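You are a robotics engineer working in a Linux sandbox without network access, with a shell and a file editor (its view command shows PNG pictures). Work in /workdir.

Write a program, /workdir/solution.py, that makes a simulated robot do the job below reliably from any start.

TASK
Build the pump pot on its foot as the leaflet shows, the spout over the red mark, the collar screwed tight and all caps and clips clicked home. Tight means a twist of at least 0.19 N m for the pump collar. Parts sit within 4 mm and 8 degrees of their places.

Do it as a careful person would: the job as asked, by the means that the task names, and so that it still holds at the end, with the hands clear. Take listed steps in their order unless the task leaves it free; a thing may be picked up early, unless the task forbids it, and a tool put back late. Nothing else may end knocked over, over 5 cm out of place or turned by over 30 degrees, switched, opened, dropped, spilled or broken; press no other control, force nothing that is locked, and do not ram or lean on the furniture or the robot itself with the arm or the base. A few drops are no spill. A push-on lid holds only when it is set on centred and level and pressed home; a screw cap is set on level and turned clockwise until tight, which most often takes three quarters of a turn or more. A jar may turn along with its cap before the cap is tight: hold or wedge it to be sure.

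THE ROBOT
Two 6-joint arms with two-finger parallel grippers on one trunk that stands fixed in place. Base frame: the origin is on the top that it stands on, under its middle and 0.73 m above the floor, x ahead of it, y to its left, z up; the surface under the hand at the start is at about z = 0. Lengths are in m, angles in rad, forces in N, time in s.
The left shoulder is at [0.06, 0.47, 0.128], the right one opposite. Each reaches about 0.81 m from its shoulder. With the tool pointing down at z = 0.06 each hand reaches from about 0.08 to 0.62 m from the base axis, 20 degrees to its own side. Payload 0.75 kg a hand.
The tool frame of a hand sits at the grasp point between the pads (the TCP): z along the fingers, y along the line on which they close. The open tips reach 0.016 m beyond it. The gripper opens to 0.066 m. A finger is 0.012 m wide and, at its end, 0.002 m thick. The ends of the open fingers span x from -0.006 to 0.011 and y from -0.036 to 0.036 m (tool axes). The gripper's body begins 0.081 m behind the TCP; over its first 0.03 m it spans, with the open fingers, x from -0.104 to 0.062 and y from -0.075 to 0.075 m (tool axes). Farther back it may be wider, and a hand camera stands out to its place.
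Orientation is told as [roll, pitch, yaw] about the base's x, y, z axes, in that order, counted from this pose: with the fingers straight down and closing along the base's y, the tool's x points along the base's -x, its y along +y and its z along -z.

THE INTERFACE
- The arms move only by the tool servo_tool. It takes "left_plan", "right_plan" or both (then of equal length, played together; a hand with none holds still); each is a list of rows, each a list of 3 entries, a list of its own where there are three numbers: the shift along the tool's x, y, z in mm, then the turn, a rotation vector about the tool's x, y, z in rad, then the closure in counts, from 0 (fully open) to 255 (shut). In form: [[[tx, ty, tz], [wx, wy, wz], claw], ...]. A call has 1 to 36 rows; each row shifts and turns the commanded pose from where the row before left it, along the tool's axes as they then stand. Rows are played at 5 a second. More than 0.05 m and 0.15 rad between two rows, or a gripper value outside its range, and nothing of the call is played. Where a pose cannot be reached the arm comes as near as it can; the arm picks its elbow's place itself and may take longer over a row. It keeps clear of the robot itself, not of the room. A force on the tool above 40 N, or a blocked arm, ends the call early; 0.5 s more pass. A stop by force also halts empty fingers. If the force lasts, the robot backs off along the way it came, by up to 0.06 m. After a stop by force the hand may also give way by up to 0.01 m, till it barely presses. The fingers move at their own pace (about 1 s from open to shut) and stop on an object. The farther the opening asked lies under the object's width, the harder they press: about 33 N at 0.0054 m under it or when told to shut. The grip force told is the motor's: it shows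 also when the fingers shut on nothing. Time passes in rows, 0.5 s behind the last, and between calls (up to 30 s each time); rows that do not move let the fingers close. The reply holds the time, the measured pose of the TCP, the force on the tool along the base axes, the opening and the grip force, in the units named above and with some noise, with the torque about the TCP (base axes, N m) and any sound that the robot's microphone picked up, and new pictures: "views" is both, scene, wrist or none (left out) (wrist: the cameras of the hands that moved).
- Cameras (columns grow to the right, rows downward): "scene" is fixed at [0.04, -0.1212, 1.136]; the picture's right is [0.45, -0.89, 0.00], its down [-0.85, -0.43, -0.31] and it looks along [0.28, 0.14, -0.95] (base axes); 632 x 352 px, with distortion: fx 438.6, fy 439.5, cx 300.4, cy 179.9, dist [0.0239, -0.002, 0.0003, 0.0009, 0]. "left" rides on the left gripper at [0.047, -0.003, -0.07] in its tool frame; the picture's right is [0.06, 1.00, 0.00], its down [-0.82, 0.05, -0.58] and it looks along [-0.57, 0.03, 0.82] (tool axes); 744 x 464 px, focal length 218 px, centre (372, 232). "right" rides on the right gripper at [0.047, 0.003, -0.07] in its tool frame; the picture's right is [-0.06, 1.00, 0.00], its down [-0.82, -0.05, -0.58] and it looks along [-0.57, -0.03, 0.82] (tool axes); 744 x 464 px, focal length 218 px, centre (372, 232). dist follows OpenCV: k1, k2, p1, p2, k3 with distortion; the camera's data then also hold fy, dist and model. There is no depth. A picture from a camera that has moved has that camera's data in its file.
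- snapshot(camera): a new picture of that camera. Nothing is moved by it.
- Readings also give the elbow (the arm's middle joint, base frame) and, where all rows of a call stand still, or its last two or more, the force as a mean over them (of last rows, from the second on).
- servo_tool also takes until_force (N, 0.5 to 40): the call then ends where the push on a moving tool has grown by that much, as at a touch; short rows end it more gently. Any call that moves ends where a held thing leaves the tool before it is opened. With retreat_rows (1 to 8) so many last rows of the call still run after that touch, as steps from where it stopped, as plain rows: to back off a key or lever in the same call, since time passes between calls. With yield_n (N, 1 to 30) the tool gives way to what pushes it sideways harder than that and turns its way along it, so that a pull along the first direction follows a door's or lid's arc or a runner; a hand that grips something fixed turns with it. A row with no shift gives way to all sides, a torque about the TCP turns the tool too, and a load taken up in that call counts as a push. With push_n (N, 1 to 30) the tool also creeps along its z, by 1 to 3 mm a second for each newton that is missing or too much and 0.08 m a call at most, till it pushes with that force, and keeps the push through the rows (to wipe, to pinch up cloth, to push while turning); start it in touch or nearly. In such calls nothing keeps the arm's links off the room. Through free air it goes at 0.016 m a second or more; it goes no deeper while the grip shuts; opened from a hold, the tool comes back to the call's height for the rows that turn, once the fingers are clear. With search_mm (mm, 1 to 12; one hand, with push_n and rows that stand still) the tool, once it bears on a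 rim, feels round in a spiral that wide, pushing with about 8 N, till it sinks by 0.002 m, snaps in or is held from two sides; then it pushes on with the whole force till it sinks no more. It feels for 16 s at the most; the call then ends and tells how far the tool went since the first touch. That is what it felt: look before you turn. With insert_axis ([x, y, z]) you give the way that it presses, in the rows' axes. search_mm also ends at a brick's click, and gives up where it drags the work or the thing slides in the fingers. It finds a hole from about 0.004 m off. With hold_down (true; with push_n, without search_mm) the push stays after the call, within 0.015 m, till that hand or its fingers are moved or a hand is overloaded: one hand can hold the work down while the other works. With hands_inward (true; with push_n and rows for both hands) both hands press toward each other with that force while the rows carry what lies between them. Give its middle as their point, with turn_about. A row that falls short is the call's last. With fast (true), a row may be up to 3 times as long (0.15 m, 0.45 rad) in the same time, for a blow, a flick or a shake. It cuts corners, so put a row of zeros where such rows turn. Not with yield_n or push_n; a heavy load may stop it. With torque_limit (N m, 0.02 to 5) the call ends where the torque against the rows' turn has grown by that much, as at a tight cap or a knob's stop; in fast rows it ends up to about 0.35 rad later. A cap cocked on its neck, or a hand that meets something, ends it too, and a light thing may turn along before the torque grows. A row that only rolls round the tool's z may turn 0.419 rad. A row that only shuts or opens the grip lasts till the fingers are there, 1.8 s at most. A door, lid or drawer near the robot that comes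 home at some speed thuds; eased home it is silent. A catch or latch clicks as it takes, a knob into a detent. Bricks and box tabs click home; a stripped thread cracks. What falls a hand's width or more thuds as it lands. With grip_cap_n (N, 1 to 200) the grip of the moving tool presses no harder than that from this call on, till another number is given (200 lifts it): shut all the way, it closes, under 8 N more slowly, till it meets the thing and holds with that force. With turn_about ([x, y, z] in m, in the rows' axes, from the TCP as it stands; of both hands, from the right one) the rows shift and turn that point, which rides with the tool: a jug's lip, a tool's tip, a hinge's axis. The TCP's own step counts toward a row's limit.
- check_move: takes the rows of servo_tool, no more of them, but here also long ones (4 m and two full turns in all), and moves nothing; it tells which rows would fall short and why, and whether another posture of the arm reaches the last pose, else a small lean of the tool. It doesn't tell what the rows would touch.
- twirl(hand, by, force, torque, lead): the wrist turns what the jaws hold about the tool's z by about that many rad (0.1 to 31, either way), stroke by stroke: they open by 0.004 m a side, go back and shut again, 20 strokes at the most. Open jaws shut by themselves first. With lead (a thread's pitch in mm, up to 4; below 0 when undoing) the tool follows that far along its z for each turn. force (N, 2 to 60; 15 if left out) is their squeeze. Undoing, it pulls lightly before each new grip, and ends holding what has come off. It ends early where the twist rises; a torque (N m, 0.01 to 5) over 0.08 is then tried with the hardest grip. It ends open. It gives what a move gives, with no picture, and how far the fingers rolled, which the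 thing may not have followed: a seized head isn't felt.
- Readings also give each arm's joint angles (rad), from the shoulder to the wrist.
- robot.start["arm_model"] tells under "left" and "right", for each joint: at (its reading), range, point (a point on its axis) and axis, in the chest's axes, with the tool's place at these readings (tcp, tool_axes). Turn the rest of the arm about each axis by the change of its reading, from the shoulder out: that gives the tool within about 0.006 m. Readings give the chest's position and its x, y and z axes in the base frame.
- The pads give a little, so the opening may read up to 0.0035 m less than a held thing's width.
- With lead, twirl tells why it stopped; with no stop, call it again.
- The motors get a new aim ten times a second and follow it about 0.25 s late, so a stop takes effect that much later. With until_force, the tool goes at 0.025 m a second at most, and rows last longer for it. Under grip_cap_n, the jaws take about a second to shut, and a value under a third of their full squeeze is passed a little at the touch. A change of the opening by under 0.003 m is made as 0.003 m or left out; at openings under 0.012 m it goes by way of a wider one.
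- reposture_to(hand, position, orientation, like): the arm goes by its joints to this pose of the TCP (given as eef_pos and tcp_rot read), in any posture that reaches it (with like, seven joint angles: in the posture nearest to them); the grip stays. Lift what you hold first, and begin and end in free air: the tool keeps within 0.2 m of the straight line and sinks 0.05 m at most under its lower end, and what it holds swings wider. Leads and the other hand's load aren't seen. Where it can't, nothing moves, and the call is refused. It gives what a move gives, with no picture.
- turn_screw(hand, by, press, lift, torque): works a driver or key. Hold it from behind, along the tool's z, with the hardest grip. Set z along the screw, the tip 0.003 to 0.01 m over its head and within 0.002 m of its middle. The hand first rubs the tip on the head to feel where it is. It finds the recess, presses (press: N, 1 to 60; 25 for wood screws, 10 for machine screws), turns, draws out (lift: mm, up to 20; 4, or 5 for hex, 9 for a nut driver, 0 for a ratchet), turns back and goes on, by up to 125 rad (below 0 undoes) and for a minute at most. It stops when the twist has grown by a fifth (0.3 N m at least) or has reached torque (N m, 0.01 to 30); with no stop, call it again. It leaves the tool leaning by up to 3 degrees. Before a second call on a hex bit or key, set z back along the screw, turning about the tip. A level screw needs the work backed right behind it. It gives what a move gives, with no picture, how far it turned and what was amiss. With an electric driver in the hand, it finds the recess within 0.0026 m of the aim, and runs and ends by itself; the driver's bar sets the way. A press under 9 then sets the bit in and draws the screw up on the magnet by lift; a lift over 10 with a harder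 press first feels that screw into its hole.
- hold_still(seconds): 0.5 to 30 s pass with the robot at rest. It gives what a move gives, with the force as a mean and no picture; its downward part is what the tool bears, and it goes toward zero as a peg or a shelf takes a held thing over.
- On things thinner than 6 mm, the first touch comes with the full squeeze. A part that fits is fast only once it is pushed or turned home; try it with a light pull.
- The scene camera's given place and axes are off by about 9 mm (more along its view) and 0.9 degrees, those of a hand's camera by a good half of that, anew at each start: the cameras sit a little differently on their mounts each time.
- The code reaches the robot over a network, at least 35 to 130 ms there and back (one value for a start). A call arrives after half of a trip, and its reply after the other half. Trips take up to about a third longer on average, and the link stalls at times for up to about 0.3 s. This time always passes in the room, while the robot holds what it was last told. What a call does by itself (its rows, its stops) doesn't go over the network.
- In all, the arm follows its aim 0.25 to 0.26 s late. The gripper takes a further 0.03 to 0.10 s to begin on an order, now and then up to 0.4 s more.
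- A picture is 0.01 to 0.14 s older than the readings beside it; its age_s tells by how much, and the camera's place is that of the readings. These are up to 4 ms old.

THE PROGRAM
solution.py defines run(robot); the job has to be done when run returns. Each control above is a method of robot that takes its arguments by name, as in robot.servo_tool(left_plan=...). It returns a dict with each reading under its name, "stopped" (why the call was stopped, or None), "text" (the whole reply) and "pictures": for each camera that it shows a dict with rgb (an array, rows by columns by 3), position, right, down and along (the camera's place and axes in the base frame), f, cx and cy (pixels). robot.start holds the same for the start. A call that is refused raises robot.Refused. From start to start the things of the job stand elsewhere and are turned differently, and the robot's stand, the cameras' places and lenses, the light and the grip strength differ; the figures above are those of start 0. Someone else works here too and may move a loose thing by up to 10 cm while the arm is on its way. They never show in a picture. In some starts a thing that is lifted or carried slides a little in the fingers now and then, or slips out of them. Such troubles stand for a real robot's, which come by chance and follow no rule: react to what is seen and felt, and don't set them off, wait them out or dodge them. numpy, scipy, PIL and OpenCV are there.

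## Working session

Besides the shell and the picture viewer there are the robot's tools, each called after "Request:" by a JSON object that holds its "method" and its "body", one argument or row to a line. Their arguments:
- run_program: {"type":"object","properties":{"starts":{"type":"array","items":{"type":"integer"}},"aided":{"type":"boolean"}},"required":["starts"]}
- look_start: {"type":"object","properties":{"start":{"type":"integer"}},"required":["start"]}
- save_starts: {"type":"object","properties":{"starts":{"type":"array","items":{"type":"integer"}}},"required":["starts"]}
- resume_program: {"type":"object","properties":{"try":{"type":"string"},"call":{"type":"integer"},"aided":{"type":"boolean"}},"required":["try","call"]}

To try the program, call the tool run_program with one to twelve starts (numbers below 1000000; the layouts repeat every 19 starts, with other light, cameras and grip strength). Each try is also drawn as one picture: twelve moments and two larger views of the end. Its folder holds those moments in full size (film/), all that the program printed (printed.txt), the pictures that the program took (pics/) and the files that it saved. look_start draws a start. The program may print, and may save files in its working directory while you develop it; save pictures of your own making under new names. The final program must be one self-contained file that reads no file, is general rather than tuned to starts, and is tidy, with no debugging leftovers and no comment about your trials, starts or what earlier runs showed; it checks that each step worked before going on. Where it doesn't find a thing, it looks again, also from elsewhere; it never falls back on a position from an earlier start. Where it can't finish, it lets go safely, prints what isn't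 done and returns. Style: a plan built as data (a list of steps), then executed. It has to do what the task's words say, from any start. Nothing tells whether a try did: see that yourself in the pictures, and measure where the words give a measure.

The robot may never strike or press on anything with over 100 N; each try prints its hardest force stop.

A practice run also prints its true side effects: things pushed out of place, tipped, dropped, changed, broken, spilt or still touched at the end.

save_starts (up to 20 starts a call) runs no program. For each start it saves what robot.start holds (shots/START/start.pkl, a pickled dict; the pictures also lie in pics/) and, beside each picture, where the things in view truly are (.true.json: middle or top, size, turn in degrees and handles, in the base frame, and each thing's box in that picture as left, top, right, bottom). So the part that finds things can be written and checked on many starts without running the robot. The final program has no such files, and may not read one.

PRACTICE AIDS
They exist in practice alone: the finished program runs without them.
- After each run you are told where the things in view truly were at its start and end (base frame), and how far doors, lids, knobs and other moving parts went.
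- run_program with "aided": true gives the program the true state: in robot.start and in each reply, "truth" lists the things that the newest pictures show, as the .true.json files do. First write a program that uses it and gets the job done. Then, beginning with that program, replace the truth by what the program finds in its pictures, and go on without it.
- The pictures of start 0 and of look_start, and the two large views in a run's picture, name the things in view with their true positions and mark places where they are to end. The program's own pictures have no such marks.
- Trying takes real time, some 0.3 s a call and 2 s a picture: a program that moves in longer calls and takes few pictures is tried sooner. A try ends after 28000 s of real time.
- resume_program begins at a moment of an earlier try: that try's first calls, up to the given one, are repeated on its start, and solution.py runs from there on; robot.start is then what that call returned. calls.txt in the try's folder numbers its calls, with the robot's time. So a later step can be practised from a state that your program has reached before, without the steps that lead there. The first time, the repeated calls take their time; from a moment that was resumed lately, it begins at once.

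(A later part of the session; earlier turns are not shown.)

```bash
cd /workdir && grep -n "=====" runs/039_start70/log.txt | tail -6; ./lg 039_start70 255 470 | cut -c1-150 | head -70
```

```text
120:[175 240] ===== 4 fit liner seat
153:[218 281] ===== 5 fit glass liner
194:[267 328] ===== 6 fit steel jacket
342:[535 713] ===== 7 press steel jacket
378:[591 778] ===== 8 fit trim band
402:[635 833] ===== 9 fit neck seal
[262 324] lower 4 [0.2 0.8 0.6] F [-1. 2.5 6.8]
[267 328] check_home glass liner m0.64 c0.96 n364 moved [-0.2 -0.2 0. ]° [0.4 -0.3 0.3]mm mid [252.1 -61.1 105.2] tilt 0.3 true [255. -64. 105.] 0 -14
[267 328] == checkpoint 5 TRUE [255. -64. 105.]
[267 328] ===== 6 steel jacket
[270 334] steel jacket m0.74 c0.92 n167 moved [0. 0. -0.1]° [0.7 -0.5 -0.2]mm mid [539.4 420.2 54.2] tilt 90.1 true [543. 416. 54.] 90 23.0
[273 339] steel jacket m0.61 c0.92 n165 moved [0.3 0.1 0.2]° [-0.1 -0.6 -0.1]mm mid [538.6 420.1 54.3] tilt 90.4 true [543. 416. 54.] 90 23.0
[273 339] grooves [1.2 0.8]
[273 339] next_move steel jacket left w3 cost 3.9 pitch 55 stop [144.6 72. ]
[279 359] approach steel jacket m0.76 c0.93 n290 moved [-0. -0. 0.1]° [-0.3 0.4 0.5]mm mid [538.4 421.1 54.9] tilt 90.1 true [543. 416. 54.] 90 23.0
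[286 364] approach steel jacket m0.76 c0.93 n318 moved [0.1 0. 0.1]° [-0.3 -0.1 0.2]mm mid [538.1 421. 55.1] tilt 90.1 true [543. 416. 54.] 90 23.0
[302 378] take steel jacket hand m0.72 c0.92 n267 moved [-1. 5.8 3.7]° [1.2 0.3 2.1]mm mid [539.7 409.1 83.9] tilt 85.9 true [545. 404. 82.] 86 49.0
[305 387] put_down steel jacket hand m0.86 c0.94 n267 moved [0.2 0.4 0.1]° [-0.2 -0. 0.2]mm mid [147.6 73.1 106.5] tilt 0.9 true [150. 70. 107.] 1 -13
[315 396] lower 3 [2.7 -0.2 0. ] F [1.7 0.5 5.8]
[320 401] put_down steel jacket m0.89 c0.95 n307 moved [0.5 -0.5 0. ]° [-0.7 0.7 -0.7]mm mid [146.6 72.6 64.3] tilt 0.7 true [150. 70. 65.] 0 -14.0
[320 401] next_move steel jacket right w3 cost 1.4 pitch 15 stop None
[326 412] approach steel jacket m0.74 c0.96 n386 moved [-0.8 0.6 -0.1]° [0.5 -0.3 0.3]mm mid [147.1 72.4 64.6] tilt 0.4 true [150. 70. 65.] 0 -14.0
[329 414] approach steel jacket m0.68 c0.96 n417 moved [0. -0. -0.]° [0.2 0.1 0.1]mm mid [147.3 72.5 64.8] tilt 0.3 true [150. 70. 65.] 0 -14.0
[344 427] take steel jacket hand m0.66 c0.95 n300 moved [-0.2 0.2 1. ]° [0.7 0.2 -0.2]mm mid [147.2 65.4 102. ] tilt 2.3 true [150. 63. 102.] 2 -14.0
[347 434] sight steel jacket hand m0.38 c0.91 n296 moved [-0.6 -1.6 0.7]° [0.5 0.5 0. ]mm mid [248.5 -60.1 255.7] tilt 2.3 true [251. -58. 242.] 5 -26
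[347 434] sight bottom pan m0.59 c0.36 n106 moved [0. -0.1 -0. ]° [-0.6 -0.3 -0. ]mm mid [251.1 -61.1 30. ] tilt 0.1 true [255. -64. 30.] 0 -42.0
[347 434] !! steel jacket: the right arm cannot reach that far
[350 442] sight steel jacket hand m0.55 c0.96 n396 moved [-0.2 -0.1 0. ]° [0.2 0.2 -0.6]mm mid [248.9 -62.8 264. ] tilt 1.3 true [281. -61. 252.] 23 7
[350 442] sight bottom pan m0.64 c0.53 n93 moved [-0.1 0.1 0. ]° [-2.8 4.4 0.2]mm mid [248.4 -56.7 30.2] tilt 0.1 true [255. -64. 30.] 0 -42.0
[356 449] >> stopped in row 12 (right hand): the held thing left the tool; the commanded pose is now the measured one
[357 450] !! steel jacket: the right hand is empty
[373 482] find steel jacket m0.68 c0.96 [134.4 -54.8 65.3] tilt 1 [0.137, -0.057, 0.065]
[376 493] steel jacket m0.70 c0.87 n110 moved [0.7 0.1 0. ]° [-0.4 -0.9 -0.5]mm mid [134. -55.7 64.9] tilt 0.1 true [137. -57. 65.] 180 52.0
[379 498] steel jacket m0.82 c0.90 n133 moved [0.2 0.2 -0.1]° [-0. -1.2 -0.3]mm mid [134.4 -56. 65. ] tilt 0.4 true [137. -57. 65.] 180 52.0
[384 511] steel jacket m0.68 c0.86 n95 moved [0. 0.1 -0.1]° [0.6 -0.3 -0.1]mm mid [135. -55.1 65.3] tilt 0.6 true [137. -57. 65.] 180 52.0
[387 515] steel jacket m0.88 c0.86 n95 moved [0.4 0.3 -0.2]° [-0.6 -0.3 0. ]mm mid [133.9 -55.2 65.4] tilt 0.3 true [137. -57. 65.] 180 52.0
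[392 530] steel jacket m0.69 c0.92 n269 moved [0.6 0.4 -0.2]° [-0.5 0.8 -0.5]mm mid [133.9 -54. 64.8] tilt 0.3 true [137. -57. 65.] 180 52.0
[395 534] steel jacket m0.76 c0.88 n108 moved [0.3 -0.1 0.1]° [0.1 -0.6 0.2]mm mid [134.5 -55.5 65.5] tilt 0.3 true [137. -57. 65.] 180 52.0
[395 534] grooves [-1.2]
[395 534] next_move steel jacket left w3 cost 2.7 pitch 142 stop [270. 149.9]
[403 566] approach steel jacket m0.85 c0.95 n343 moved [0.8 -0. 0.1]° [0.3 -0.8 -0.2]mm mid [134.7 -55.6 65.2] tilt 179.7 true [137. -57. 65.] 180 52.
[408 570] approach steel jacket m0.76 c0.95 n365 moved [0.2 0.1 0. ]° [-0.2 0.5 0.1]mm mid [134.5 -55.1 65.3] tilt 179.6 true [137. -57. 65.] 180 52.0
[422 582] take steel jacket hand m0.77 c0.95 n347 moved [0.7 -0.2 0.9]° [-1. -0.1 0.1]mm mid [133.7 -52.9 101.4] tilt 178.3 true [137. -55. 101.] 179 
[425 590] put_down steel jacket hand m0.70 c0.94 n352 moved [0.1 -1. 0.6]° [-0.4 -0. 0.2]mm mid [205.8 146.8 91.8] tilt 91.4 true [209. 144. 92.] 92 9
[435 599] lower 3 [-0.2 -2.7 -2.6] F [0.4 -2.2 7.8]
[440 604] put_down steel jacket m0.72 c0.96 n345 moved [-0. 0.4 0.4]° [-0.4 3.4 -0.3]mm mid [204.2 148.1 53.7] tilt 89.6 true [208. 145. 54.] 90 92.0
[440 604] next_move steel jacket left w3 cost 2.0 pitch 0 stop [170.4 85.3]
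[446 616] approach steel jacket m0.81 c0.96 n423 moved [0. -0.1 0.1]° [0.4 -0. 0.3]mm mid [204.6 148.1 54. ] tilt 89.7 true [208. 145. 54.] 90 92.0
[452 621] approach steel jacket m0.79 c0.97 n458 moved [-0. 0. 0.1]° [-0.2 -0.2 0.3]mm mid [204.4 147.9 54.3] tilt 89.6 true [208. 145. 54.] 90 92.0
[463 631] take steel jacket hand m0.72 c0.96 n486 moved [0. -0.2 0.1]° [0. 0.8 -0.4]mm mid [205.2 150.2 99.5] tilt 90.3 true [209. 148. 99.] 90 93.0
[468 643] put_down steel jacket hand m0.78 c0.96 n481 moved [-0.6 0.1 -0.4]° [-0.3 0.1 0.1]mm mid [171.8 87.1 100.4] tilt 0.8 true [175. 85. 100.] 1 -
```

```bash
cd /workdir && grep -n "=====" runs/039_start64/log.txt | tail -3; ./lg 039_start64 790 1030 | cut -c1-150 | head -70
```

```text
860:[691 1021] ===== 10 fit shoulder
1015:[752 1118] ===== 11 fit riser tube
1087:[817 1188] ===== 12 fit spout
[812 1182] lower 4 [-1. -1.5 2.5] F [-0.6 -1.2 2.7]
[817 1188] check_home riser tube m0.75 c0.78 n62 moved [0.1 0.4 0. ]° [0.3 0.5 1.1]mm mid [336.8 195.8 119.6] tilt 0.4 true [338. 195. 119.] 0 117.0
[817 1188] == checkpoint 11 TRUE [338. 195. 119.]
[817 1188] ===== 12 spout
[825 1208] spout m0.43 c0.78 n221 moved [0.1 0.3 -0.4]° [3.3 -1.9 0.3]mm mid [188.4 79.1 9.6] tilt 0.4 true [186. 82. 7.] 90 -79.0
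[825 1208] spout m0.35 c0.80 n221 moved [0.2 0. 0.1]° [-1.6 1.8 -0.3]mm mid [183.5 82.8 8.9] tilt 0.2 true [186. 82. 7.] 90 -79.0
[825 1208] spout m0.59 c0.82 n199 moved [-0.3 -0.7 0. ]° [-0.5 0.1 -0.1]mm mid [184.6 81.1 6.6] tilt 89.3 true [186. 82. 7.] 90 -79.0
[825 1208] spout m0.52 c0.84 n213 moved [-0.4 -0.5 0.2]° [0.4 1.2 -0.3]mm mid [185.4 82.2 6.4] tilt 90.7 true [186. 82. 7.] 90 -79.0
[825 1208] spout m0.72 c0.91 n213 moved [-0.2 -1.1 0.4]° [0. 0.6 -0.2]mm mid [185.1 81.6 6.5] tilt 91.0 true [186. 82. 7.] 90 -79.0
[825 1208] spout m0.57 c0.83 n213 moved [-0.2 -0.8 0.2]° [0.1 0.7 -0.1]mm mid [185.2 81.7 6.6] tilt 89.2 true [186. 82. 7.] 90 -79.0
[825 1208] spout m0.43 c0.80 n205 moved [0.1 0.2 0.1]° [-1.2 2. -0.4]mm mid [183.8 83. 8.9] tilt 179.8 true [186. 82. 7.] 90 -79.0
[825 1208] next_move spout left w53 cost 3.7 pitch 38 stop [180.7 -5. ]
[829 1220] approach spout m0.79 c0.87 n126 moved [0.1 0.9 -0.1]° [0.6 0.1 -0.1]mm mid [185.7 81.7 6.4] tilt 90.2 true [186. 82. 7.] 90 -79.0
[832 1223] approach spout m0.77 c0.79 n162 moved [0.1 0.2 0.3]° [-0. 0.3 -0. ]mm mid [185.6 82. 6.4] tilt 90.0 true [186. 82. 7.] 90 -79.0
[846 1239] take spout hand m0.77 c0.77 n193 moved [0.1 -0.6 -0. ]° [-0.7 -0.7 -0.4]mm mid [183.9 81. 52.6] tilt 90.5 true [185. 81. 53.] 90 -86.0
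[849 1247] put_down spout hand m0.78 c0.91 n196 moved [-1.3 -3.8 -0.1]° [-0.5 0. -0.4]mm mid [181.3 -5.7 50. ] tilt 3.7 true [182. -6. 51.] 5 74.0
[857 1256] lower 3 [-0.1 -0.5 0.6] F [-0.2 -0.2 5.6]
[862 1262] put_down spout m0.61 c0.87 n126 moved [0.9 -0.7 1.1]° [0.4 -1.8 0.2]mm mid [180.5 -6. 9.4] tilt 1.1 true [181. -6. 10.] 0 74.0
[868 1276] spout m0.68 c0.92 n210 moved [0.8 -0.2 -0.5]° [0.1 0.2 0.2]mm mid [180.7 -5.9 9.5] tilt 0.9 true [181. -6. 10.] 0 74.0
[868 1276] spout m0.47 c0.82 n222 moved [-0.2 -0. 3.3]° [-0.1 -0.5 0. ]mm mid [180.4 -6.5 9.3] tilt 0.2 true [181. -6. 10.] 0 74.0
[868 1276] spout m0.38 c0.72 n207 moved [0.2 -0. -0.2]° [-0. -1.7 -0.3]mm mid [180.5 -7.8 6.4] tilt 89.8 true [181. -6. 10.] 0 74.0
[868 1276] spout m0.39 c0.77 n216 moved [0.4 0.2 -1. ]° [-0. -1.9 -0.4]mm mid [180.5 -8. 6.3] tilt 90.3 true [181. -6. 10.] 0 74.0
[868 1276] spout m0.42 c0.75 n205 moved [-0.1 0.3 -1.9]° [3.5 -2.1 0.6]mm mid [184. -8.1 7.3] tilt 89.9 true [181. -6. 10.] 0 74.0
[868 1276] spout m0.34 c0.76 n207 moved [-0. -0.2 -6.4]° [1.3 -0.9 -0.1]mm mid [181.8 -6.9 6.6] tilt 89.9 true [181. -6. 10.] 0 74.0
[868 1276] spout m0.54 c0.82 n207 moved [-0.3 -0.2 0.6]° [0.8 0.5 -0. ]mm mid [181.3 -5.6 9.2] tilt 179.6 true [181. -6. 10.] 0 74.0
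[868 1276] spout m0.51 c0.81 n208 moved [0.7 -0.1 -0.2]° [-0.2 0.2 0.1]mm mid [180.4 -5.9 9.4] tilt 179.3 true [181. -6. 10.] 0 74.0
[868 1276] next_move spout left w13 cost 1.2 pitch 6 stop None
[872 1285] approach spout m0.72 c0.86 n102 moved [-0.3 0.1 -0.2]° [-0.4 -0.1 0.1]mm mid [180.3 -6. 9.6] tilt 0.6 true [181. -6. 10.] 0 74.0
[875 1288] approach spout m0.76 c0.85 n132 moved [0. 0. 0.3]° [0.1 0.3 0.1]mm mid [180.3 -5.7 9.7] tilt 0.6 true [181. -6. 10.] 0 74.0
[885 1297] take spout hand m0.78 c0.85 n154 moved [0.7 0.4 0.3]° [0.1 0.1 -0.6]mm mid [179.6 -1.8 47.4] tilt 1.9 true [181. -2. 47.] 2 74.0
[888 1304] sight spout hand m0.71 c0.85 n94 moved [0.8 -1. 0. ]° [-0.4 0.1 0.2]mm mid [392.1 188.7 197.5] tilt 1.7 true [392. 189. 198.] 1 83.0
[888 1304] sight shoulder m0.64 c0.68 n170 moved [0.3 0.8 2.1]° [0.4 0.8 -0.4]mm mid [337. 196.1 181.7] tilt 0.8 true [338. 196. 181.] 0 78.0
[897 1312] lower 4 [2.2 -0.7 8.8] F [3. -2.3 11.7]
[900 1315] sight spout hand m0.81 c0.85 n98 moved [-0.8 5.7 -0. ]° [-0.8 -0. -0.8]mm mid [392.7 193. 196.3] tilt 6.0 true [393. 193. 196.] 2 85.0
[900 1315] sight shoulder m0.58 c0.61 n174 moved [-0.2 0.5 -0.8]° [0.7 -0.3 0.1]mm mid [337.1 196. 182.2] tilt 0.5 true [338. 196. 181.] 0 78.0
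[907 1322] lower 4 [0.7 -0.2 11.9] F [1.1 -0.4 9.6]
[914 1329] lower 4 [1. -0.3 11.7] F [2.9 -1.9 10.3]
[920 1334] lower 4 [0.7 -0.4 11.6] F [1.4 0.1 9.8]
[923 1337] sight spout hand m0.79 c0.86 n90 moved [-1.1 0.7 0.1]° [0. -0. -0.1]mm mid [392.6 191.2 197.8] tilt 1.3 true [393. 191. 198.] 5 85.0
[923 1337] sight shoulder m0.67 c0.71 n175 moved [0.3 0.7 -0. ]° [-0.1 0.5 -0.6]mm mid [336.6 196.3 181.5] tilt 0.7 true [337. 196. 181.] 0 78.0
[931 1344] lower 4 [0.8 0.4 12. ] F [1.7 -1.2 8. ]
[939 1351] lower 4 [1.5 -1.2 11.4] F [2.7 -1.2 12.3]
[945 1356] lower 4 [1. -0.2 11.2] F [4.8 -2.5 13.6]
[948 1359] sight spout hand m0.79 c0.85 n84 moved [-0.3 -1.2 0.5]° [-0.8 0. -0.1]mm mid [392.7 192.1 194.6] tilt 1.2 true [392. 192. 194.] 3 84.0
[948 1359] sight shoulder m0.67 c0.71 n184 moved [0.2 0.7 0. ]° [0.1 0.1 -0.5]mm mid [336.3 196.6 181.6] tilt 0.7 true [337. 196. 181.] 0 78.0
[953 1364] lower 4 [2. 0.4 11.2] F [3.1 -1.4 9.8]
[957 1368] lower 4 [1.8 -0.8 10.9] F [2.9 -1.7 11.3]
[966 1376] lower 4 [0.4 -0.2 11.2] F [2.3 -0.3 7.3]
[969 1379] sight spout hand m0.78 c0.85 n86 moved [-0.1 0.3 0.1]° [-0.1 0.1 0.3]mm mid [390.4 192.3 196.4] tilt 0.7 true [390. 192. 196.] 1 85.0
[969 1379] sight shoulder m0.67 c0.73 n177 moved [0.4 0.4 -0.6]° [-1.6 -0. -0.5]mm mid [334.2 196.7 181.6] tilt 0.6 true [335. 196. 182.] 1 77.0
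[978 1387] lower 4 [-0.4 1.1 11.8] F [2.4 1.3 7.9]
[984 1393] lower 4 [2.4 -0.4 11.1] F [4.8 -3.4 9.2]
[992 1400] lower 4 [2.5 -1.3 11. ] F [5.3 -2.7 8.8]
[995 1402] sight spout hand m0.78 c0.85 n84 moved [-0. -0.1 0. ]° [-0.1 0. 0.3]mm mid [389. 191.4 194.1] tilt 0.4 true [388. 191. 194.] 1 84.0
[995 1402] sight shoulder m0.67 c0.69 n181 moved [0. 0.5 0. ]° [-1.3 0.2 -0.3]mm mid [332.6 197.1 181.8] tilt 0.5 true [334. 197. 182.] 1 77.0
[1005 1412] lower 4 [1.4 -0.9 11.6] F [3.6 -1. 9.9]
[1013 1419] lower 4 [1.3 1.1 11.5] F [2.6 -1. 9.1]
[1021 1426] lower 4 [2.4 -1. 10.7] F [7. -3.3 12.9]
[1023 1428] !! spout: the spout does not go into its place
```

```bash
cd /workdir && grep -n "=====" runs/039_start66/log.txt | tail -4; ./lg 039_start66 880 1200 | cut -c1-150 | head -64
```

```text
760:[694 941] ===== 11 fit riser tube
1000:[818 1108] ===== 12 fit spout
1074:[929 1260] ===== 13 fit bellows
1146:[980 1324] ===== 14 fit spring
[884 1218] approach spout m0.78 c0.86 n122 moved [0. 0.1 -0. ]° [-0.4 -0.3 -0. ]mm mid [125.5 -38.1 10.1] tilt 0.5 true [120. -39. 10.] 0 -25.0
[894 1226] take spout hand m0.77 c0.88 n182 moved [0.5 -0.2 -0.1]° [0.3 0.2 -0. ]mm mid [125.6 -36.7 52.6] tilt 0.5 true [120. -38. 52.] 1 -25.0
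[897 1233] sight spout hand m0.82 c0.83 n102 moved [0.1 -0.3 0.1]° [0.3 0. 0.1]mm mid [249.5 117.3 203.4] tilt 0.8 true [243. 116. 204.] 1 -95.0
[897 1233] sight shoulder m0.56 c0.57 n399 moved [0.2 -0. -0.6]° [0.2 -0.7 0.5]mm mid [306.8 113.7 182.6] tilt 0.2 true [301. 112. 181.] 0 -96.0
[907 1242] lower 4 [-0.2 -1.3 9. ] F [-0.1 -1.1 8.9]
[910 1244] sight spout hand m0.81 c0.81 n97 moved [-0.3 -0.2 -0. ]° [0.2 0. -0.1]mm mid [251. 120. 196.9] tilt 0.3 true [245. 118. 197.] 1 -95.0
[910 1244] sight shoulder m0.50 c0.58 n361 moved [0.1 -0.1 0.2]° [-0.1 -0.1 0.5]mm mid [306.8 113.7 182.6] tilt 0.1 true [301. 112. 181.] 0 -95.0
[921 1253] lower 4 [-0.4 -1.1 1.2] F [-0.5 -2. 13.4]
[925 1256] >> heard: snap
[925 1256] lower 25 [-2.2 -0.7 -0.3] F [-1.2 -1.7 18.3]
[929 1260] == checkpoint 12 TRUE [245. 117. 174.]
[929 1260] ===== 13 bellows
[929 1260] next_move bellows right w49 cost 3.1 pitch 45 stop None
[937 1276] approach bellows m0.80 c0.77 n277 moved [-0.1 -0. -0. ]° [0.3 0.5 0.4]mm mid [81.2 -314.8 14.2] tilt 0.1 true [76. -316. 14.] 0 170.0
[942 1280] approach bellows m0.81 c0.74 n354 moved [-0.1 -0. -0. ]° [-0.1 0.3 0.2]mm mid [81.1 -314.5 14.5] tilt 0.1 true [76. -316. 14.] 0 170.0
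[952 1290] take bellows hand m0.81 c0.69 n400 moved [-0.2 1.4 -0.1]° [-0.2 -0.6 -0.8]mm mid [80.8 -315.3 64.5] tilt 1.5 true [75. -317. 64.] 0 171.0
[957 1302] sight bellows hand m0.77 c0.34 n404 moved [0.2 0.2 0.1]° [-0.2 -0. 0. ]mm mid [301.6 117.1 243.6] tilt 0.6 true [295. 117. 244.] 2 1.0
[957 1302] sight shoulder m0.76 c0.80 n334 moved [0.3 -0.1 -0.3]° [1.2 -1.7 1.4]mm mid [308. 112.1 183.5] tilt 0.3 true [301. 112. 181.] 0 -95.0
[975 1319] lower 4 [1.6 1.3 5.2] F [3.9 9.4 2.8]
[980 1324] check_home bellows m0.78 c0.93 n203 moved [0.6 0.1 -0. ]° [0.7 0.4 -0.5]mm mid [308.8 112.8 199.4] tilt 0.7 true [302. 112. 200.] 0 -8.0
[980 1324] == checkpoint 13 TRUE [302. 112. 200.]
[980 1324] ===== 14 spring
[980 1324] next_move spring right w21 cost 2.8 pitch 45 stop None
[986 1338] approach spring m0.70 c0.91 n145 moved [0.1 0.7 -0.1]° [-0.3 0.3 -0.3]mm mid [317.8 -323.2 13.4] tilt 0.9 true [313. -324. 14.] 0 42.0
[992 1343] approach spring m0.67 c0.93 n187 moved [0.1 -0.1 -0.1]° [-0.4 0.1 -0.1]mm mid [317.3 -323.1 13.3] tilt 0.8 true [313. -324. 14.] 0 42.0
[1002 1352] take spring hand m0.72 c0.88 n227 moved [-0.6 2.5 0.3]° [-0.1 0.2 -0.7]mm mid [315.8 -324.2 63.7] tilt 2.4 true [312. -325. 64.] 0 42.0
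[1007 1362] sight spring hand m0.67 c0.87 n227 moved [-0.1 0.4 0. ]° [0.1 0.1 -0. ]mm mid [303.3 116. 238.9] tilt 1.9 true [296. 114. 240.] 1 -24.0
[1007 1362] sight shoulder m0.70 c0.80 n297 moved [-0.2 0.2 -0. ]° [-0.7 -1.5 0.7]mm mid [307.3 110.9 182.8] tilt 0.2 true [302. 112. 181.] 0 -95.0
[1014 1369] sight spring hand m0.65 c0.88 n227 moved [0.4 0. -0.2]° [0.2 0.1 -0.4]mm mid [307.1 110.6 242.9] tilt 0.5 true [300. 108. 244.] 3 -25.0
[1014 1369] sight shoulder m0.69 c0.81 n285 moved [-0.3 0.1 -0. ]° [0. -0.1 0.3]mm mid [307.2 110.6 182.4] tilt 0.3 true [302. 112. 181.] 0 -95.0
[1025 1378] lower 4 [0.5 1.3 11.9] F [2.1 4.6 9.7]
[1028 1380] sight spring hand m0.63 c0.87 n230 moved [-0.3 0.3 0.1]° [-0.1 -0.3 0.2]mm mid [307.2 110. 242.3] tilt 0.5 true [300. 108. 243.] 2 -25.0
[1028 1380] sight shoulder m0.68 c0.82 n290 moved [-0.2 0.1 0. ]° [0.3 0.3 0.6]mm mid [307.4 110.7 182.7] tilt 0.2 true [302. 112. 181.] 0 -95.0
[1035 1387] lower 4 [0.3 2. 11.9] F [1.1 1.4 7.3]
[1041 1391] lower 4 [0.9 2. 11.9] F [1. 4.6 7.5]
[1059 1405] lower 4 [1.4 1.7 11.9] F [1.8 4.1 9.8]
[1062 1408] sight spring hand m0.66 c0.87 n225 moved [0.1 -0.4 -0. ]° [-0.2 0.3 0.3]mm mid [307.4 109.9 242.6] tilt 0.4 true [300. 107. 244.] 2 -25.0
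[1062 1408] sight shoulder m0.68 c0.81 n291 moved [-0.2 0.1 0. ]° [0.2 0.3 0.6]mm mid [307.5 110.9 182.7] tilt 0.3 true [302. 112. 181.] 0 -95.0
[1071 1415] lower 4 [0.6 1.5 11.8] F [1. 2.5 8. ]
[1081 1423] lower 4 [0.4 2.1 11.7] F [-0.8 -0.5 7.7]
[1091 1431] lower 4 [1.3 1.3 11.8] F [1.2 2.7 8.7]
[1094 1433] sight spring hand m0.65 c0.88 n228 moved [0.2 0.3 -0.1]° [0.4 -0.1 -0.6]mm mid [307.4 109.1 240.4] tilt 0.4 true [301. 107. 241.] 2 -25.0
[1094 1433] sight shoulder m0.67 c0.81 n295 moved [-0.2 0.2 0. ]° [-0. 0.6 0.5]mm mid [307.3 111.3 182.6] tilt 0.2 true [302. 113. 181.] 0 -95.0
[1105 1442] lower 4 [1. 0.8 11.8] F [2.4 3.7 10.7]
[1114 1449] lower 4 [0.1 2.1 11.8] F [1. 1.3 7.5]
[1120 1454] lower 4 [-0.1 1.2 11.8] F [1.8 5.3 9.2]
[1123 1457] sight spring hand m0.65 c0.87 n228 moved [-0.4 0.3 0.2]° [-0.2 -0.1 0.2]mm mid [307.4 110.2 244.1] tilt 0.4 true [301. 108. 245.] 2 -24.0
[1123 1457] sight shoulder m0.68 c0.81 n284 moved [-0.2 0.1 0. ]° [0.2 0.2 0.7]mm mid [307.5 111.3 182.8] tilt 0.2 true [302. 113. 181.] 0 -95.0
[1131 1463] lower 4 [0.5 0.4 12. ] F [1.9 4.5 9. ]
[1147 1476] lower 4 [0.4 0.4 11.7] F [0.7 0.8 8.6]
[1158 1484] lower 4 [0.2 0.9 11.3] F [1. 3.2 10.8]
[1161 1486] sight spring hand m0.68 c0.88 n225 moved [0.4 1.1 -0.2]° [-0.2 0.2 0.1]mm mid [306.9 110.3 244.8] tilt 1.2 true [300. 108. 246.] 2 -26.0
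[1161 1486] sight shoulder m0.68 c0.82 n281 moved [-0.3 0.2 -0. ]° [-0.1 0.5 0.8]mm mid [307.3 111.7 182.9] tilt 0.3 true [302. 113. 181.] 0 -95.0
[1174 1497] lower 4 [0.7 0.1 11.6] F [1.1 2.6 11.1]
[1186 1507] lower 4 [0.8 0.3 11.4] F [0.8 0. 9.8]
[1194 1513] lower 4 [0.3 1.5 11.5] F [1.4 2.8 9.3]
[1196 1515] !! spring: the spring does not go into its place
```

```bash
cd /workdir && grep "fit .* shoulder\|fit .*foot" runs/039_start64/log.txt | sed -e 's/  */ /g' | cut -c1-150 | head -24; cat ms.py; python ms.py 039_start64:0888*shoulder 039_start64:0923*shoulder 039_start64:07[6-9]*shoulder 039_start66:1028*shoulder 039_start66:1028*spring
```

```text
[82 147] fit sight foot m0.69 c0.85 n496 moved [-0.4 0.3 1.2]° [-0.1 0.9 0.3]mm mid [342.3 196.3 16.1] tilt 0.5 true [344. 195. 16.] 0 76.0
[122 195] fit sight foot m0.70 c0.87 n161 moved [-0. 0.2 0.1]° [ 0. -0.5 0.9]mm mid [342.2 195.7 16.6] tilt 0.2 true [344. 195. 16.] 0 76.0
[697 1036] fit approach shoulder m0.62 c0.79 n815 moved [-0. -0.2 -0. ]° [-0.1 -0.2 0.4]mm mid [176.5 -37.5 41.3] tilt 0.2 true [178. -37. 41.] 0 -160
[703 1042] fit approach shoulder m0.58 c0.77 n907 moved [ 0. -0.2 -0.1]° [0.1 0.2 0. ]mm mid [176.6 -37.3 41.3] tilt 0.3 true [178. -37. 41.] 0 -160.0
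[717 1056] fit take shoulder hand m0.50 c0.74 n1027 moved [-0. -0.1 -0.1]° [ 0.1 -0.5 0.3]mm mid [175.4 -36.8 78.2] tilt 1.1 true [176. -36. 78.] 1 -1
[717 1056] fit take shoulder hand m0.50 c0.74 n1025 moved [-0. -0.2 -0.1]° [ 0.1 -0.5 0.4]mm mid [175.4 -36.8 78.2] tilt 1.1 true [176. -36. 78.] 1 -1
[717 1056] fit take shoulder hand m0.18 c0.77 n873 moved [-0.7 10.1 -0. ]° [ 1.3 -0.3 0.7]mm mid [184. -35.7 80.3] tilt 24.3 true [176. -36. 78.] 1 -1
[717 1056] fit take shoulder hand m0.18 c0.74 n1032 moved [-2.3 11.6 0.9]° [-4.3 0.1 -2.2]mm mid [184.4 -34.8 81.3] tilt 11.7 true [176. -36. 78.] 1 -
[717 1056] fit take shoulder hand m0.50 c0.74 n1025 moved [-0. 11.3 -0.1]° [ 0.1 -0.5 0.4]mm mid [175.4 -36.8 78.1] tilt 1.1 true [176. -36. 78.] 1 -1
[717 1056] fit take shoulder hand m0.50 c0.74 n1025 moved [-0. -0.2 -0.1]° [ 0.1 -0.5 0.4]mm mid [175.4 -36.8 78.1] tilt 1.1 true [176. -36. 78.] 1 -1
[717 1056] fit take shoulder hand m0.48 c0.75 n1020 moved [ -0. -11. -0.1]° [-0.6 -0.5 1.1]mm mid [175.8 -36.8 77.4] tilt 1.2 true [176. -36. 78.] 1 -
[717 1056] fit take shoulder hand m0.45 c0.72 n972 moved [ 0.5 -21.2 -0.4]° [-1.6 0.2 1.2]mm mid [176.3 -36.3 77.3] tilt 1.8 true [176. -36. 78.] 1 -1
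[717 1056] fit take shoulder hand m0.17 c0.46 n962 moved [ 2.4 -22.4 -1.4]° [-0.6 -0.1 -2.7]mm mid [171.2 -38. 81.6] tilt 12.1 true [176. -36. 78.] 1 
[717 1056] fit take shoulder hand m0.13 c0.56 n964 moved [ 0.4 -0.9 -0.2]° [2.7 0.1 0.6]mm mid [171.9 -23. 82.5] tilt 35.1 true [176. -36. 78.] 1 -160
[717 1056] fit take shoulder hand m0.13 c0.55 n982 moved [ 0.9 4.3 -0.2]° [2.2 0.3 0.5]mm mid [170.8 -28.3 79.7] tilt 21.2 true [176. -36. 78.] 1 -160
[717 1056] fit take shoulder hand m0.48 c0.75 n1020 moved [ 6.9 0.5 -0.2]° [-0.6 -0.5 1. ]mm mid [175.8 -36.8 77.5] tilt 1.2 true [176. -36. 78.] 1 -1
[717 1056] fit take shoulder hand m0.50 c0.74 n1025 moved [-6.9 -0.2 -0.1]° [ 0.1 -0.5 0.4]mm mid [175.4 -36.8 78.1] tilt 1.1 true [176. -36. 78.] 1 -
[717 1056] fit take shoulder hand m0.13 c0.63 n897 moved [-1.1 -7. -0.4]° [ 0.3 -0. -2. ]mm mid [178.6 -44.3 81.9] tilt 19.7 true [176. -36. 78.] 1 -1
[717 1056] fit take shoulder hand m0.12 c0.53 n797 moved [-0.5 -5.5 0. ]° [ 1.4 -0.2 1.8]mm mid [177. -50. 80.5] tilt 33.2 true [176. -36. 78.] 1 -160
[717 1056] fit take shoulder hand m0.14 c0.57 n858 moved [ 2.1 -15.8 -2.9]° [ 1.1 -0.3 3.8]mm mid [198. -34.8 79.4] tilt 50.2 true [176. -36. 78.] 1 -
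[717 1056] fit take shoulder hand m0.19 c0.80 n905 moved [-5.3 2.8 -0. ]° [ 1.4 0. -2.4]mm mid [184.4 -33. 76.2] tilt 21.0 true [176. -36. 78.] 1 -160
[717 1056] fit take shoulder hand m0.48 c0.75 n1018 moved [ 0. 11.9 -0.1]° [-0.6 -0.3 -5.9]mm mid [175.8 -36.8 77.4] tilt 1.2 true [176. -36. 78.] 1 -
[717 1056] fit take shoulder hand m0.49 c0.75 n1025 moved [-0. -0.2 -0.1]° [ 0.1 -0.3 -6.6]mm mid [175.5 -36.8 78.1] tilt 1.1 true [176. -36. 78.] 1 -
[717 1056] fit take shoulder hand m0.49 c0.75 n1025 moved [ -0. -11.6 -0.1]° [ 0.1 -0.3 -6.5]mm mid [175.5 -36.8 78.1] tilt 1.1 true [176. -36. 78.] 1
import sys,glob,cv2,numpy as np
# ms.py RUN:pattern ... -> v/a.png  (first match of each)
fs=[]
for a in sys.argv[1:]:
    r,p=a.split(':');fs+=sorted(glob.glob('runs/%s/fits/*%s*.jpg'%(r,p)))[:1]
ims=[cv2.resize(cv2.imread(f),(300,300)) for f in fs[:30]];c=min(len(ims),5)
while len(ims)%c: ims.append(np.zeros_like(ims[0]))
cv2.imwrite('v/a.png',np.vstack([np.hstack(ims[i:i+c]) for i in range(0,len(ims),c)]));print(len(fs))
5
```

View /workdir/v/a.png

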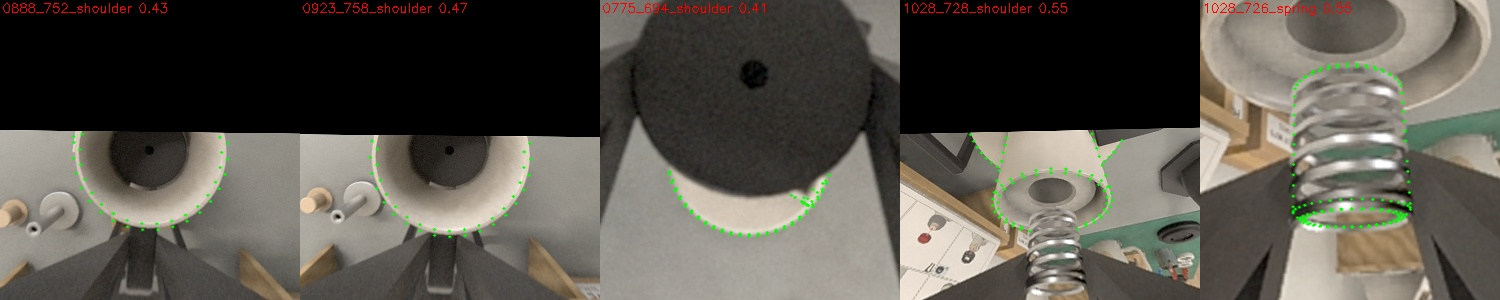

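```bash
cd /workdir && ./lg 039_start63 1215 1485 | cut -c1-150 | head -75
```

```text
[1218 1519] lower 4 [0.5 -0.7 2.1] F [1.9 -2.4 10.1]
[1221 1521] >> heard: snap
[1221 1521] lower 27 [-0.7 -0.1 1. ] F [1.9 -2.5 12. ]
[1225 1526] == checkpoint 18 TRUE
[1225 1526] ===== 19 handle
[1225 1526] next_move handle left w12 cost 3.7 pitch 35 stop None
[1229 1532] approach handle m0.64 c0.82 n407 moved [0.3 -0.3 0.6]° [-0.6 3.1 0.2]mm mid [499.9 55. 71.6] tilt 0.5
[1234 1536] approach handle m0.57 c0.79 n492 moved [0.1 0.1 0. ]° [-0.5 0.3 0.1]mm mid [499.4 55.3 71.7] tilt 0.6
[1244 1547] take handle hand m0.66 c0.79 n306 moved [-0.1 0.2 0.5]° [-1. 0.2 -1.1]mm mid [493.8 54.2 136. ] tilt 6.0
[1247 1557] sight handle hand m0.55 c0.85 n307 moved [-0.4 2.8 -0.5]° [0.7 0.4 0.2]mm mid [274. 57.6 257.4] tilt 2.5
[1247 1557] sight shoulder m0.66 c0.44 n38 moved [-0.2 0.5 -0.9]° [1.4 0.6 -0.6]mm mid [326.2 54.9 181.7] tilt 0.6 true [325. 59. 181.] 0 -90.0
[1254 1564] sight handle hand m0.54 c0.84 n308 moved [-0. -0.1 -0.3]° [-0.3 -0. -0.2]mm mid [326.1 54.6 255.5] tilt 0.6
[1254 1564] sight shoulder m0.48 c0.46 n47 moved [0.8 -1. -0. ]° [3.6 1.3 1.2]mm mid [329.5 56. 183.5] tilt 1.8 true [331. 59. 182.] 2 -95.0
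[1258 1574] shoulder m0.46 c0.76 n388 moved [-0.2 1. 0.1]° [1.2 0.9 0.7]mm mid [331.3 57.5 183. ] tilt 1.0 true [332. 62. 182.] 1 -101.0
[1258 1574] handle hand m0.66 c0.90 n336 moved [-0. -2.3 0. ]° [-1.8 0.3 1.8]mm mid [329. 51.5 250.1] tilt 2.5
[1267 1581] lower 4 [-0.9 -1.9 11.6] F [-0.7 0.4 6.8]
[1270 1584] sight handle hand m0.52 c0.76 n310 moved [-0.2 0.6 -0.4]° [0.1 0.1 -2.4]mm mid [329.5 58.9 258. ] tilt 0.4
[1270 1584] sight shoulder m0.52 c0.36 n92 moved [-0.2 0.1 0. ]° [-1.5 3.5 0.9]mm mid [328.6 60.1 183.3] tilt 0.5 true [328. 63. 181.] 0 -102.0
[1273 1591] shoulder m0.48 c0.74 n419 moved [-0.5 0.5 -1.3]° [-0.7 -1. 0.2]mm mid [327.8 59. 182.5] tilt 0.5 true [328. 63. 181.] 0 -102.0
[1273 1591] handle hand m0.70 c0.92 n334 moved [-0.1 -0. 0.1]° [1.2 0.4 1.2]mm mid [329.9 59.1 248.2] tilt 0.3
[1286 1601] lower 4 [0.8 0.4 11.9] F [2.6 0.1 8.2]
[1289 1604] shoulder m0.48 c0.77 n393 moved [-0.6 0.9 -1.5]° [0.1 -1. -0.1]mm mid [328.6 59. 182.2] tilt 0.7 true [328. 63. 181.] 0 -101.0
[1289 1604] handle hand m0.71 c0.92 n345 moved [0. 0.3 0. ]° [-0.4 0.1 -0.5]mm mid [327.5 61.1 248.1] tilt 0.4
[1298 1611] lower 4 [0.4 -0.8 12.7] F [5.7 -5. 6.8]
[1301 1614] shoulder m0.47 c0.76 n413 moved [-0.2 0.4 -0.4]° [-0.8 -1.1 0.2]mm mid [327.7 58.9 182.5] tilt 0.6 true [328. 63. 181.] 0 -101.0
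[1301 1614] handle hand m0.71 c0.92 n341 moved [-0. 0.1 0.1]° [0.1 0.3 0.7]mm mid [328.8 61.1 246.7] tilt 0.3
[1309 1620] lower 4 [0.7 -0.5 11.9] F [5.2 -5.9 7. ]
[1312 1623] sight handle hand m0.54 c0.76 n311 moved [-0.4 0.4 0.4]° [0.3 -0.7 -1.6]mm mid [327.2 62.9 255.6] tilt 0.6
[1312 1623] sight shoulder m0.72 c0.60 n55 moved [0.8 -0.3 -0. ]° [0.3 0.4 -0. ]mm mid [328.8 60.3 182.3] tilt 1.5 true [328. 63. 181.] 0 -101.0
[1314 1630] shoulder m0.47 c0.77 n414 moved [-0.6 0.4 -0.6]° [-1.2 -1.9 0.1]mm mid [327.8 59. 182.4] tilt 0.3 true [328. 63. 181.] 0 -101.0
[1314 1630] handle hand m0.68 c0.91 n340 moved [-0. -0.5 0. ]° [1.5 0.4 1.3]mm mid [329.4 61. 245.9] tilt 0.4
[1326 1640] lower 4 [1.1 0.4 10.9] F [1.5 0.3 11.1]
[1329 1643] shoulder m0.48 c0.76 n416 moved [-0.4 0.5 -2.1]° [-1. -2.1 0.1]mm mid [328. 58.9 182.4] tilt 0.5 true [328. 63. 181.] 0 -102.0
[1329 1643] handle hand m0.72 c0.92 n342 moved [-0. 0.2 0.1]° [-1. 0.4 -0.4]mm mid [328.4 62.2 249.5] tilt 0.2
[1341 1653] lower 4 [1.3 -0.9 11.9] F [-1.6 1.4 7. ]
[1344 1656] shoulder m0.49 c0.76 n425 moved [-0.6 0.3 -2.7]° [-1. -2.3 0. ]mm mid [328.1 58.7 182.4] tilt 0.2 true [328. 63. 181.] 0 -102.0
[1344 1656] handle hand m0.72 c0.92 n340 moved [0.1 0.6 -0. ]° [0.1 -0.1 -0.6]mm mid [329.2 63.2 249.7] tilt 0.4
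[1353 1663] lower 4 [0.8 -0.2 12.2] F [0.9 -0.4 8.3]
[1356 1665] sight handle hand m0.52 c0.74 n309 moved [-0.2 0.9 -0. ]° [-0.1 -0.8 -1. ]mm mid [327.7 64.6 256. ] tilt 1.1
[1356 1665] sight shoulder m0.62 c0.56 n63 moved [0.1 0.4 0.4]° [-0.4 -0. 1.7]mm mid [328.7 60.9 184. ] tilt 0.8 true [328. 63. 181.] 0 -102.0
[1359 1672] shoulder m0.48 c0.75 n427 moved [-0.6 0.3 -2.1]° [-0.9 -2.2 0.2]mm mid [327.5 58.7 182.5] tilt 0.2 true [328. 63. 181.] 0 -102.0
[1359 1672] handle hand m0.71 c0.92 n342 moved [0. -0.6 0. ]° [0.7 0.2 1.5]mm mid [328.2 59.9 248. ] tilt 0.9
[1366 1678] lower 4 [-0.7 -1.2 11.4] F [0.8 0.7 8.7]
[1369 1681] shoulder m0.47 c0.76 n417 moved [-0.6 0.2 -0.4]° [-0.9 -2.3 0.3]mm mid [327.5 58.6 182.6] tilt 0.2 true [328. 63. 181.] 0 -102.0
[1369 1681] handle hand m0.72 c0.91 n340 moved [0. 0.8 0. ]° [-0.4 0.2 0.1]mm mid [326.2 64.4 248.9] tilt 0.8
[1377 1687] lower 4 [-0.3 1.5 11.6] F [4.9 -4.9 7. ]
[1380 1690] shoulder m0.48 c0.76 n416 moved [-0.6 0.3 -2.9]° [-0.5 -2.3 -0. ]mm mid [327.9 58.7 182.3] tilt 0.2 true [328. 63. 181.] 0 -102.0
[1380 1690] handle hand m0.72 c0.91 n340 moved [0.1 0.2 -0. ]° [-0. -0. -0.2]mm mid [327.3 63.9 248.6] tilt 0.4
[1391 1699] lower 4 [0.1 -0.4 11.8] F [-0.5 0.2 9.3]
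[1394 1702] sight handle hand m0.52 c0.78 n309 moved [0.3 0.6 -0.1]° [-0.6 -0.5 -1. ]mm mid [326.1 62.2 257.3] tilt 0.7
[1394 1702] sight shoulder m0.64 c0.54 n51 moved [0.3 0.3 1.4]° [0.1 -0.4 1.3]mm mid [328.5 60.5 183.7] tilt 1.0 true [328. 63. 181.] 0 -102.0
[1397 1708] shoulder m0.46 c0.75 n431 moved [-0.7 0.4 -0. ]° [-0.6 -1.9 0.2]mm mid [327.7 58.8 182.5] tilt 0.3 true [328. 63. 181.] 0 -102.0
[1397 1708] handle hand m0.72 c0.92 n338 moved [-0. -0.3 0. ]° [0.6 0.2 1.1]mm mid [328. 61.3 248.7] tilt 0.5
[1406 1716] lower 4 [-0.1 0.1 11.6] F [1.4 -1.8 8.2]
[1409 1718] shoulder m0.46 c0.76 n421 moved [-0.6 0.3 0.5]° [-0.6 -1.9 0.1]mm mid [327.6 58.7 182.5] tilt 0.2 true [328. 63. 181.] 0 -102.0
[1409 1718] handle hand m0.72 c0.92 n341 moved [-0. 0.4 0. ]° [-0.3 0.2 0.4]mm mid [328.3 62. 249. ] tilt 0.5
[1422 1729] lower 4 [-0.3 -1. 11.6] F [4.6 -5.6 7.4]
[1425 1732] shoulder m0.46 c0.77 n405 moved [-0.7 0.4 -0.1]° [-0.6 -1.9 0.1]mm mid [327.6 58.8 182.4] tilt 0.3 true [328. 63. 181.] 0 -102.0
[1425 1732] handle hand m0.72 c0.92 n341 moved [-0. 0.5 -0. ]° [0.3 0.2 -0.3]mm mid [327.2 62.7 246.5] tilt 0.7
[1435 1740] lower 4 [-0.2 1. 11.8] F [0.9 -0.7 6.6]
[1438 1742] sight handle hand m0.52 c0.81 n311 moved [-0.1 2.2 0.3]° [-0. -0.8 -0.4]mm mid [326.3 64.6 256.1] tilt 2.0
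[1438 1742] sight shoulder m0.73 c0.51 n42 moved [0.1 0.4 0. ]° [0.4 -0.3 1.2]mm mid [328.7 60.4 183.5] tilt 0.8 true [328. 63. 181.] 0 -102.0
[1441 1749] shoulder m0.45 c0.76 n427 moved [-0.7 0.4 -0. ]° [-1.1 -1.8 0.1]mm mid [327.3 58.7 182.4] tilt 0.3 true [328. 63. 181.] 0 -102.0
[1441 1749] handle hand m0.73 c0.92 n337 moved [-0.1 -2.1 0. ]° [0.1 0.4 0.5]mm mid [328.1 58.5 249.1] tilt 2.1
[1451 1757] lower 4 [1.4 -0.4 11.9] F [4.4 -5.2 7.1]
[1454 1760] shoulder m0.46 c0.76 n418 moved [-0.5 0.3 -0.4]° [-1. -1.7 0.1]mm mid [327.3 58.8 182.4] tilt 0.3 true [328. 63. 181.] 0 -102.0
[1454 1760] handle hand m0.73 c0.91 n341 moved [0. -0.1 -0. ]° [-0.2 0.2 0.2]mm mid [327.8 61.4 247.9] tilt 0.2
[1464 1768] lower 4 [-0.7 -0.1 11.4] F [-0.4 -0.8 6.6]
[1467 1770] shoulder m0.45 c0.77 n415 moved [-0.7 0.3 0.5]° [-1.2 -1.6 0.2]mm mid [327.2 58.8 182.5] tilt 0.2 true [328. 63. 181.] 0 -102.0
[1467 1770] handle hand m0.75 c0.92 n343 moved [-0. 0.1 -0. ]° [-0.2 0.3 -0.3]mm mid [329.2 59.4 246.1] tilt 0.5
[1478 1779] lower 4 [-0. -1.6 12.1] F [0.5 -0.1 7.9]
[1482 1788] !! handle: the handle does not go into its place
```

```bash
cd /workdir && grep -n "=====" runs/039_start62/log.txt | tail -1;  ./lg 039_start62 1300 1510 | cut -c1-150 | head -60
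```

```text
1084:[1378 1662] ===== 19 fit handle
[1311 1589] screwed 13.720000000000017 [0.04, -0.03, 0.03, 0.03, 0.02, 0.02, -0.14, -0.0, -0.01, -0.07, -0.05, -0.03, 0.03, -0.1, -0.11, -0.12, -0.07,
[1320 1598] check_home collar m0.69 c0.90 n211 moved [-0.5 -0. 0. ]° [0.6 2.7 -0.2]mm mid [317.3 24.7 222.5] tilt 0.5 true [317. 25. 223.] 0 83.0
[1320 1598] == checkpoint 17 TRUE [317. 25. 223.]
[1320 1598] ===== 18 press cap
[1320 1598] next_move press cap right w42 cost 2.2 pitch 30 stop None
[1328 1613] approach press cap m0.76 c0.90 n177 moved [0.2 0.3 -0. ]° [0.2 -1.1 0.5]mm mid [445.7 -252.2 7.3] tilt 0.3
[1331 1616] approach press cap m0.74 c0.88 n211 moved [0.1 -0. -0. ]° [0.1 -0.3 0.1]mm mid [445.8 -252.5 7.5] tilt 0.4
[1347 1630] take press cap hand m0.76 c0.78 n256 moved [0. -0.2 0. ]° [0.2 0.6 -0.7]mm mid [446.9 -253.5 53.9] tilt 0.5
[1352 1640] sight press cap hand m0.79 c0.84 n255 moved [-0. 0.6 0. ]° [0.3 -0. -0. ]mm mid [320.2 25. 263.8] tilt 1.0
[1352 1640] sight collar m0.77 c0.91 n234 moved [-0.3 0.3 -0. ]° [-0.8 0.1 0.4]mm mid [316.6 24.7 223. ] tilt 0.4 true [317. 25. 223.] 0 83.0
[1369 1653] lower 4 [0.3 -0.8 1.1] F [0.8 3.2 8.8]
[1374 1657] >> heard: snap
[1374 1657] lower 27 [-0.1 -0.5 0.2] F [-2. -2.9 9.8]
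[1378 1662] == checkpoint 18 TRUE
[1378 1662] ===== 19 handle
[1378 1662] next_move handle left w12 cost 1.8 pitch 35 stop None
[1384 1671] approach handle m0.65 c0.91 n217 moved [0.2 -0.6 0.1]° [-0.4 2.6 0. ]mm mid [434.6 72. 71.2] tilt 0.3
[1390 1676] approach handle m0.49 c0.91 n268 moved [0.2 0.1 0.1]° [0.2 -1.5 -0. ]mm mid [434.8 70.5 71.2] tilt 0.5
[1401 1687] take handle hand m0.60 c0.88 n500 moved [0.4 0.3 -0.5]° [-0.8 -0.3 -2.1]mm mid [430.6 74.1 132.1] tilt 2.7
[1404 1694] sight handle hand m0.59 c0.87 n503 moved [0.1 0. -0.1]° [-0.2 -0. -0. ]mm mid [266.7 24.4 258.9] tilt 0.6
[1404 1694] sight shoulder m0.00 c0.02 n0 moved [-0. 0. -0.]° [0. 0. 0.]mm mid [315.9 21.9 180.3] tilt 0.3 true [317. 25. 181.] 0 -92.0
[1411 1701] sight handle hand m0.47 c0.79 n335 moved [-0.3 -1.3 1.1]° [-0.9 -0.5 -0.6]mm mid [316.3 20.4 256.1] tilt 1.4
[1416 1722] put_down handle hand m0.35 c0.85 n256 moved [-0.3 1.2 0.5]° [0.2 -0.3 0.1]mm mid [175.3 -40.6 103. ] tilt 1.2
[1425 1733] lower 3 [-1.4 0.6 -6. ] F [-0.2 -1.9 2.6]
[1430 1738] put_down handle m0.38 c0.27 n241 moved [-0.5 0.6 2.5]° [5.7 -2.7 -0.3]mm mid [183.9 -44.6 63.7] tilt 0.8
[1430 1738] !! handle: the handle has shifted in the hand
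[1445 1768] find handle m0.26 c0.56 [175.2 -48.8 63.9] tilt 0 
[1505 1863] find handle m0.13 c0.36 [224.3 626.7 63.9] tilt 0 
[1505 1863] !! handle: the handle is nowhere to be seen
```

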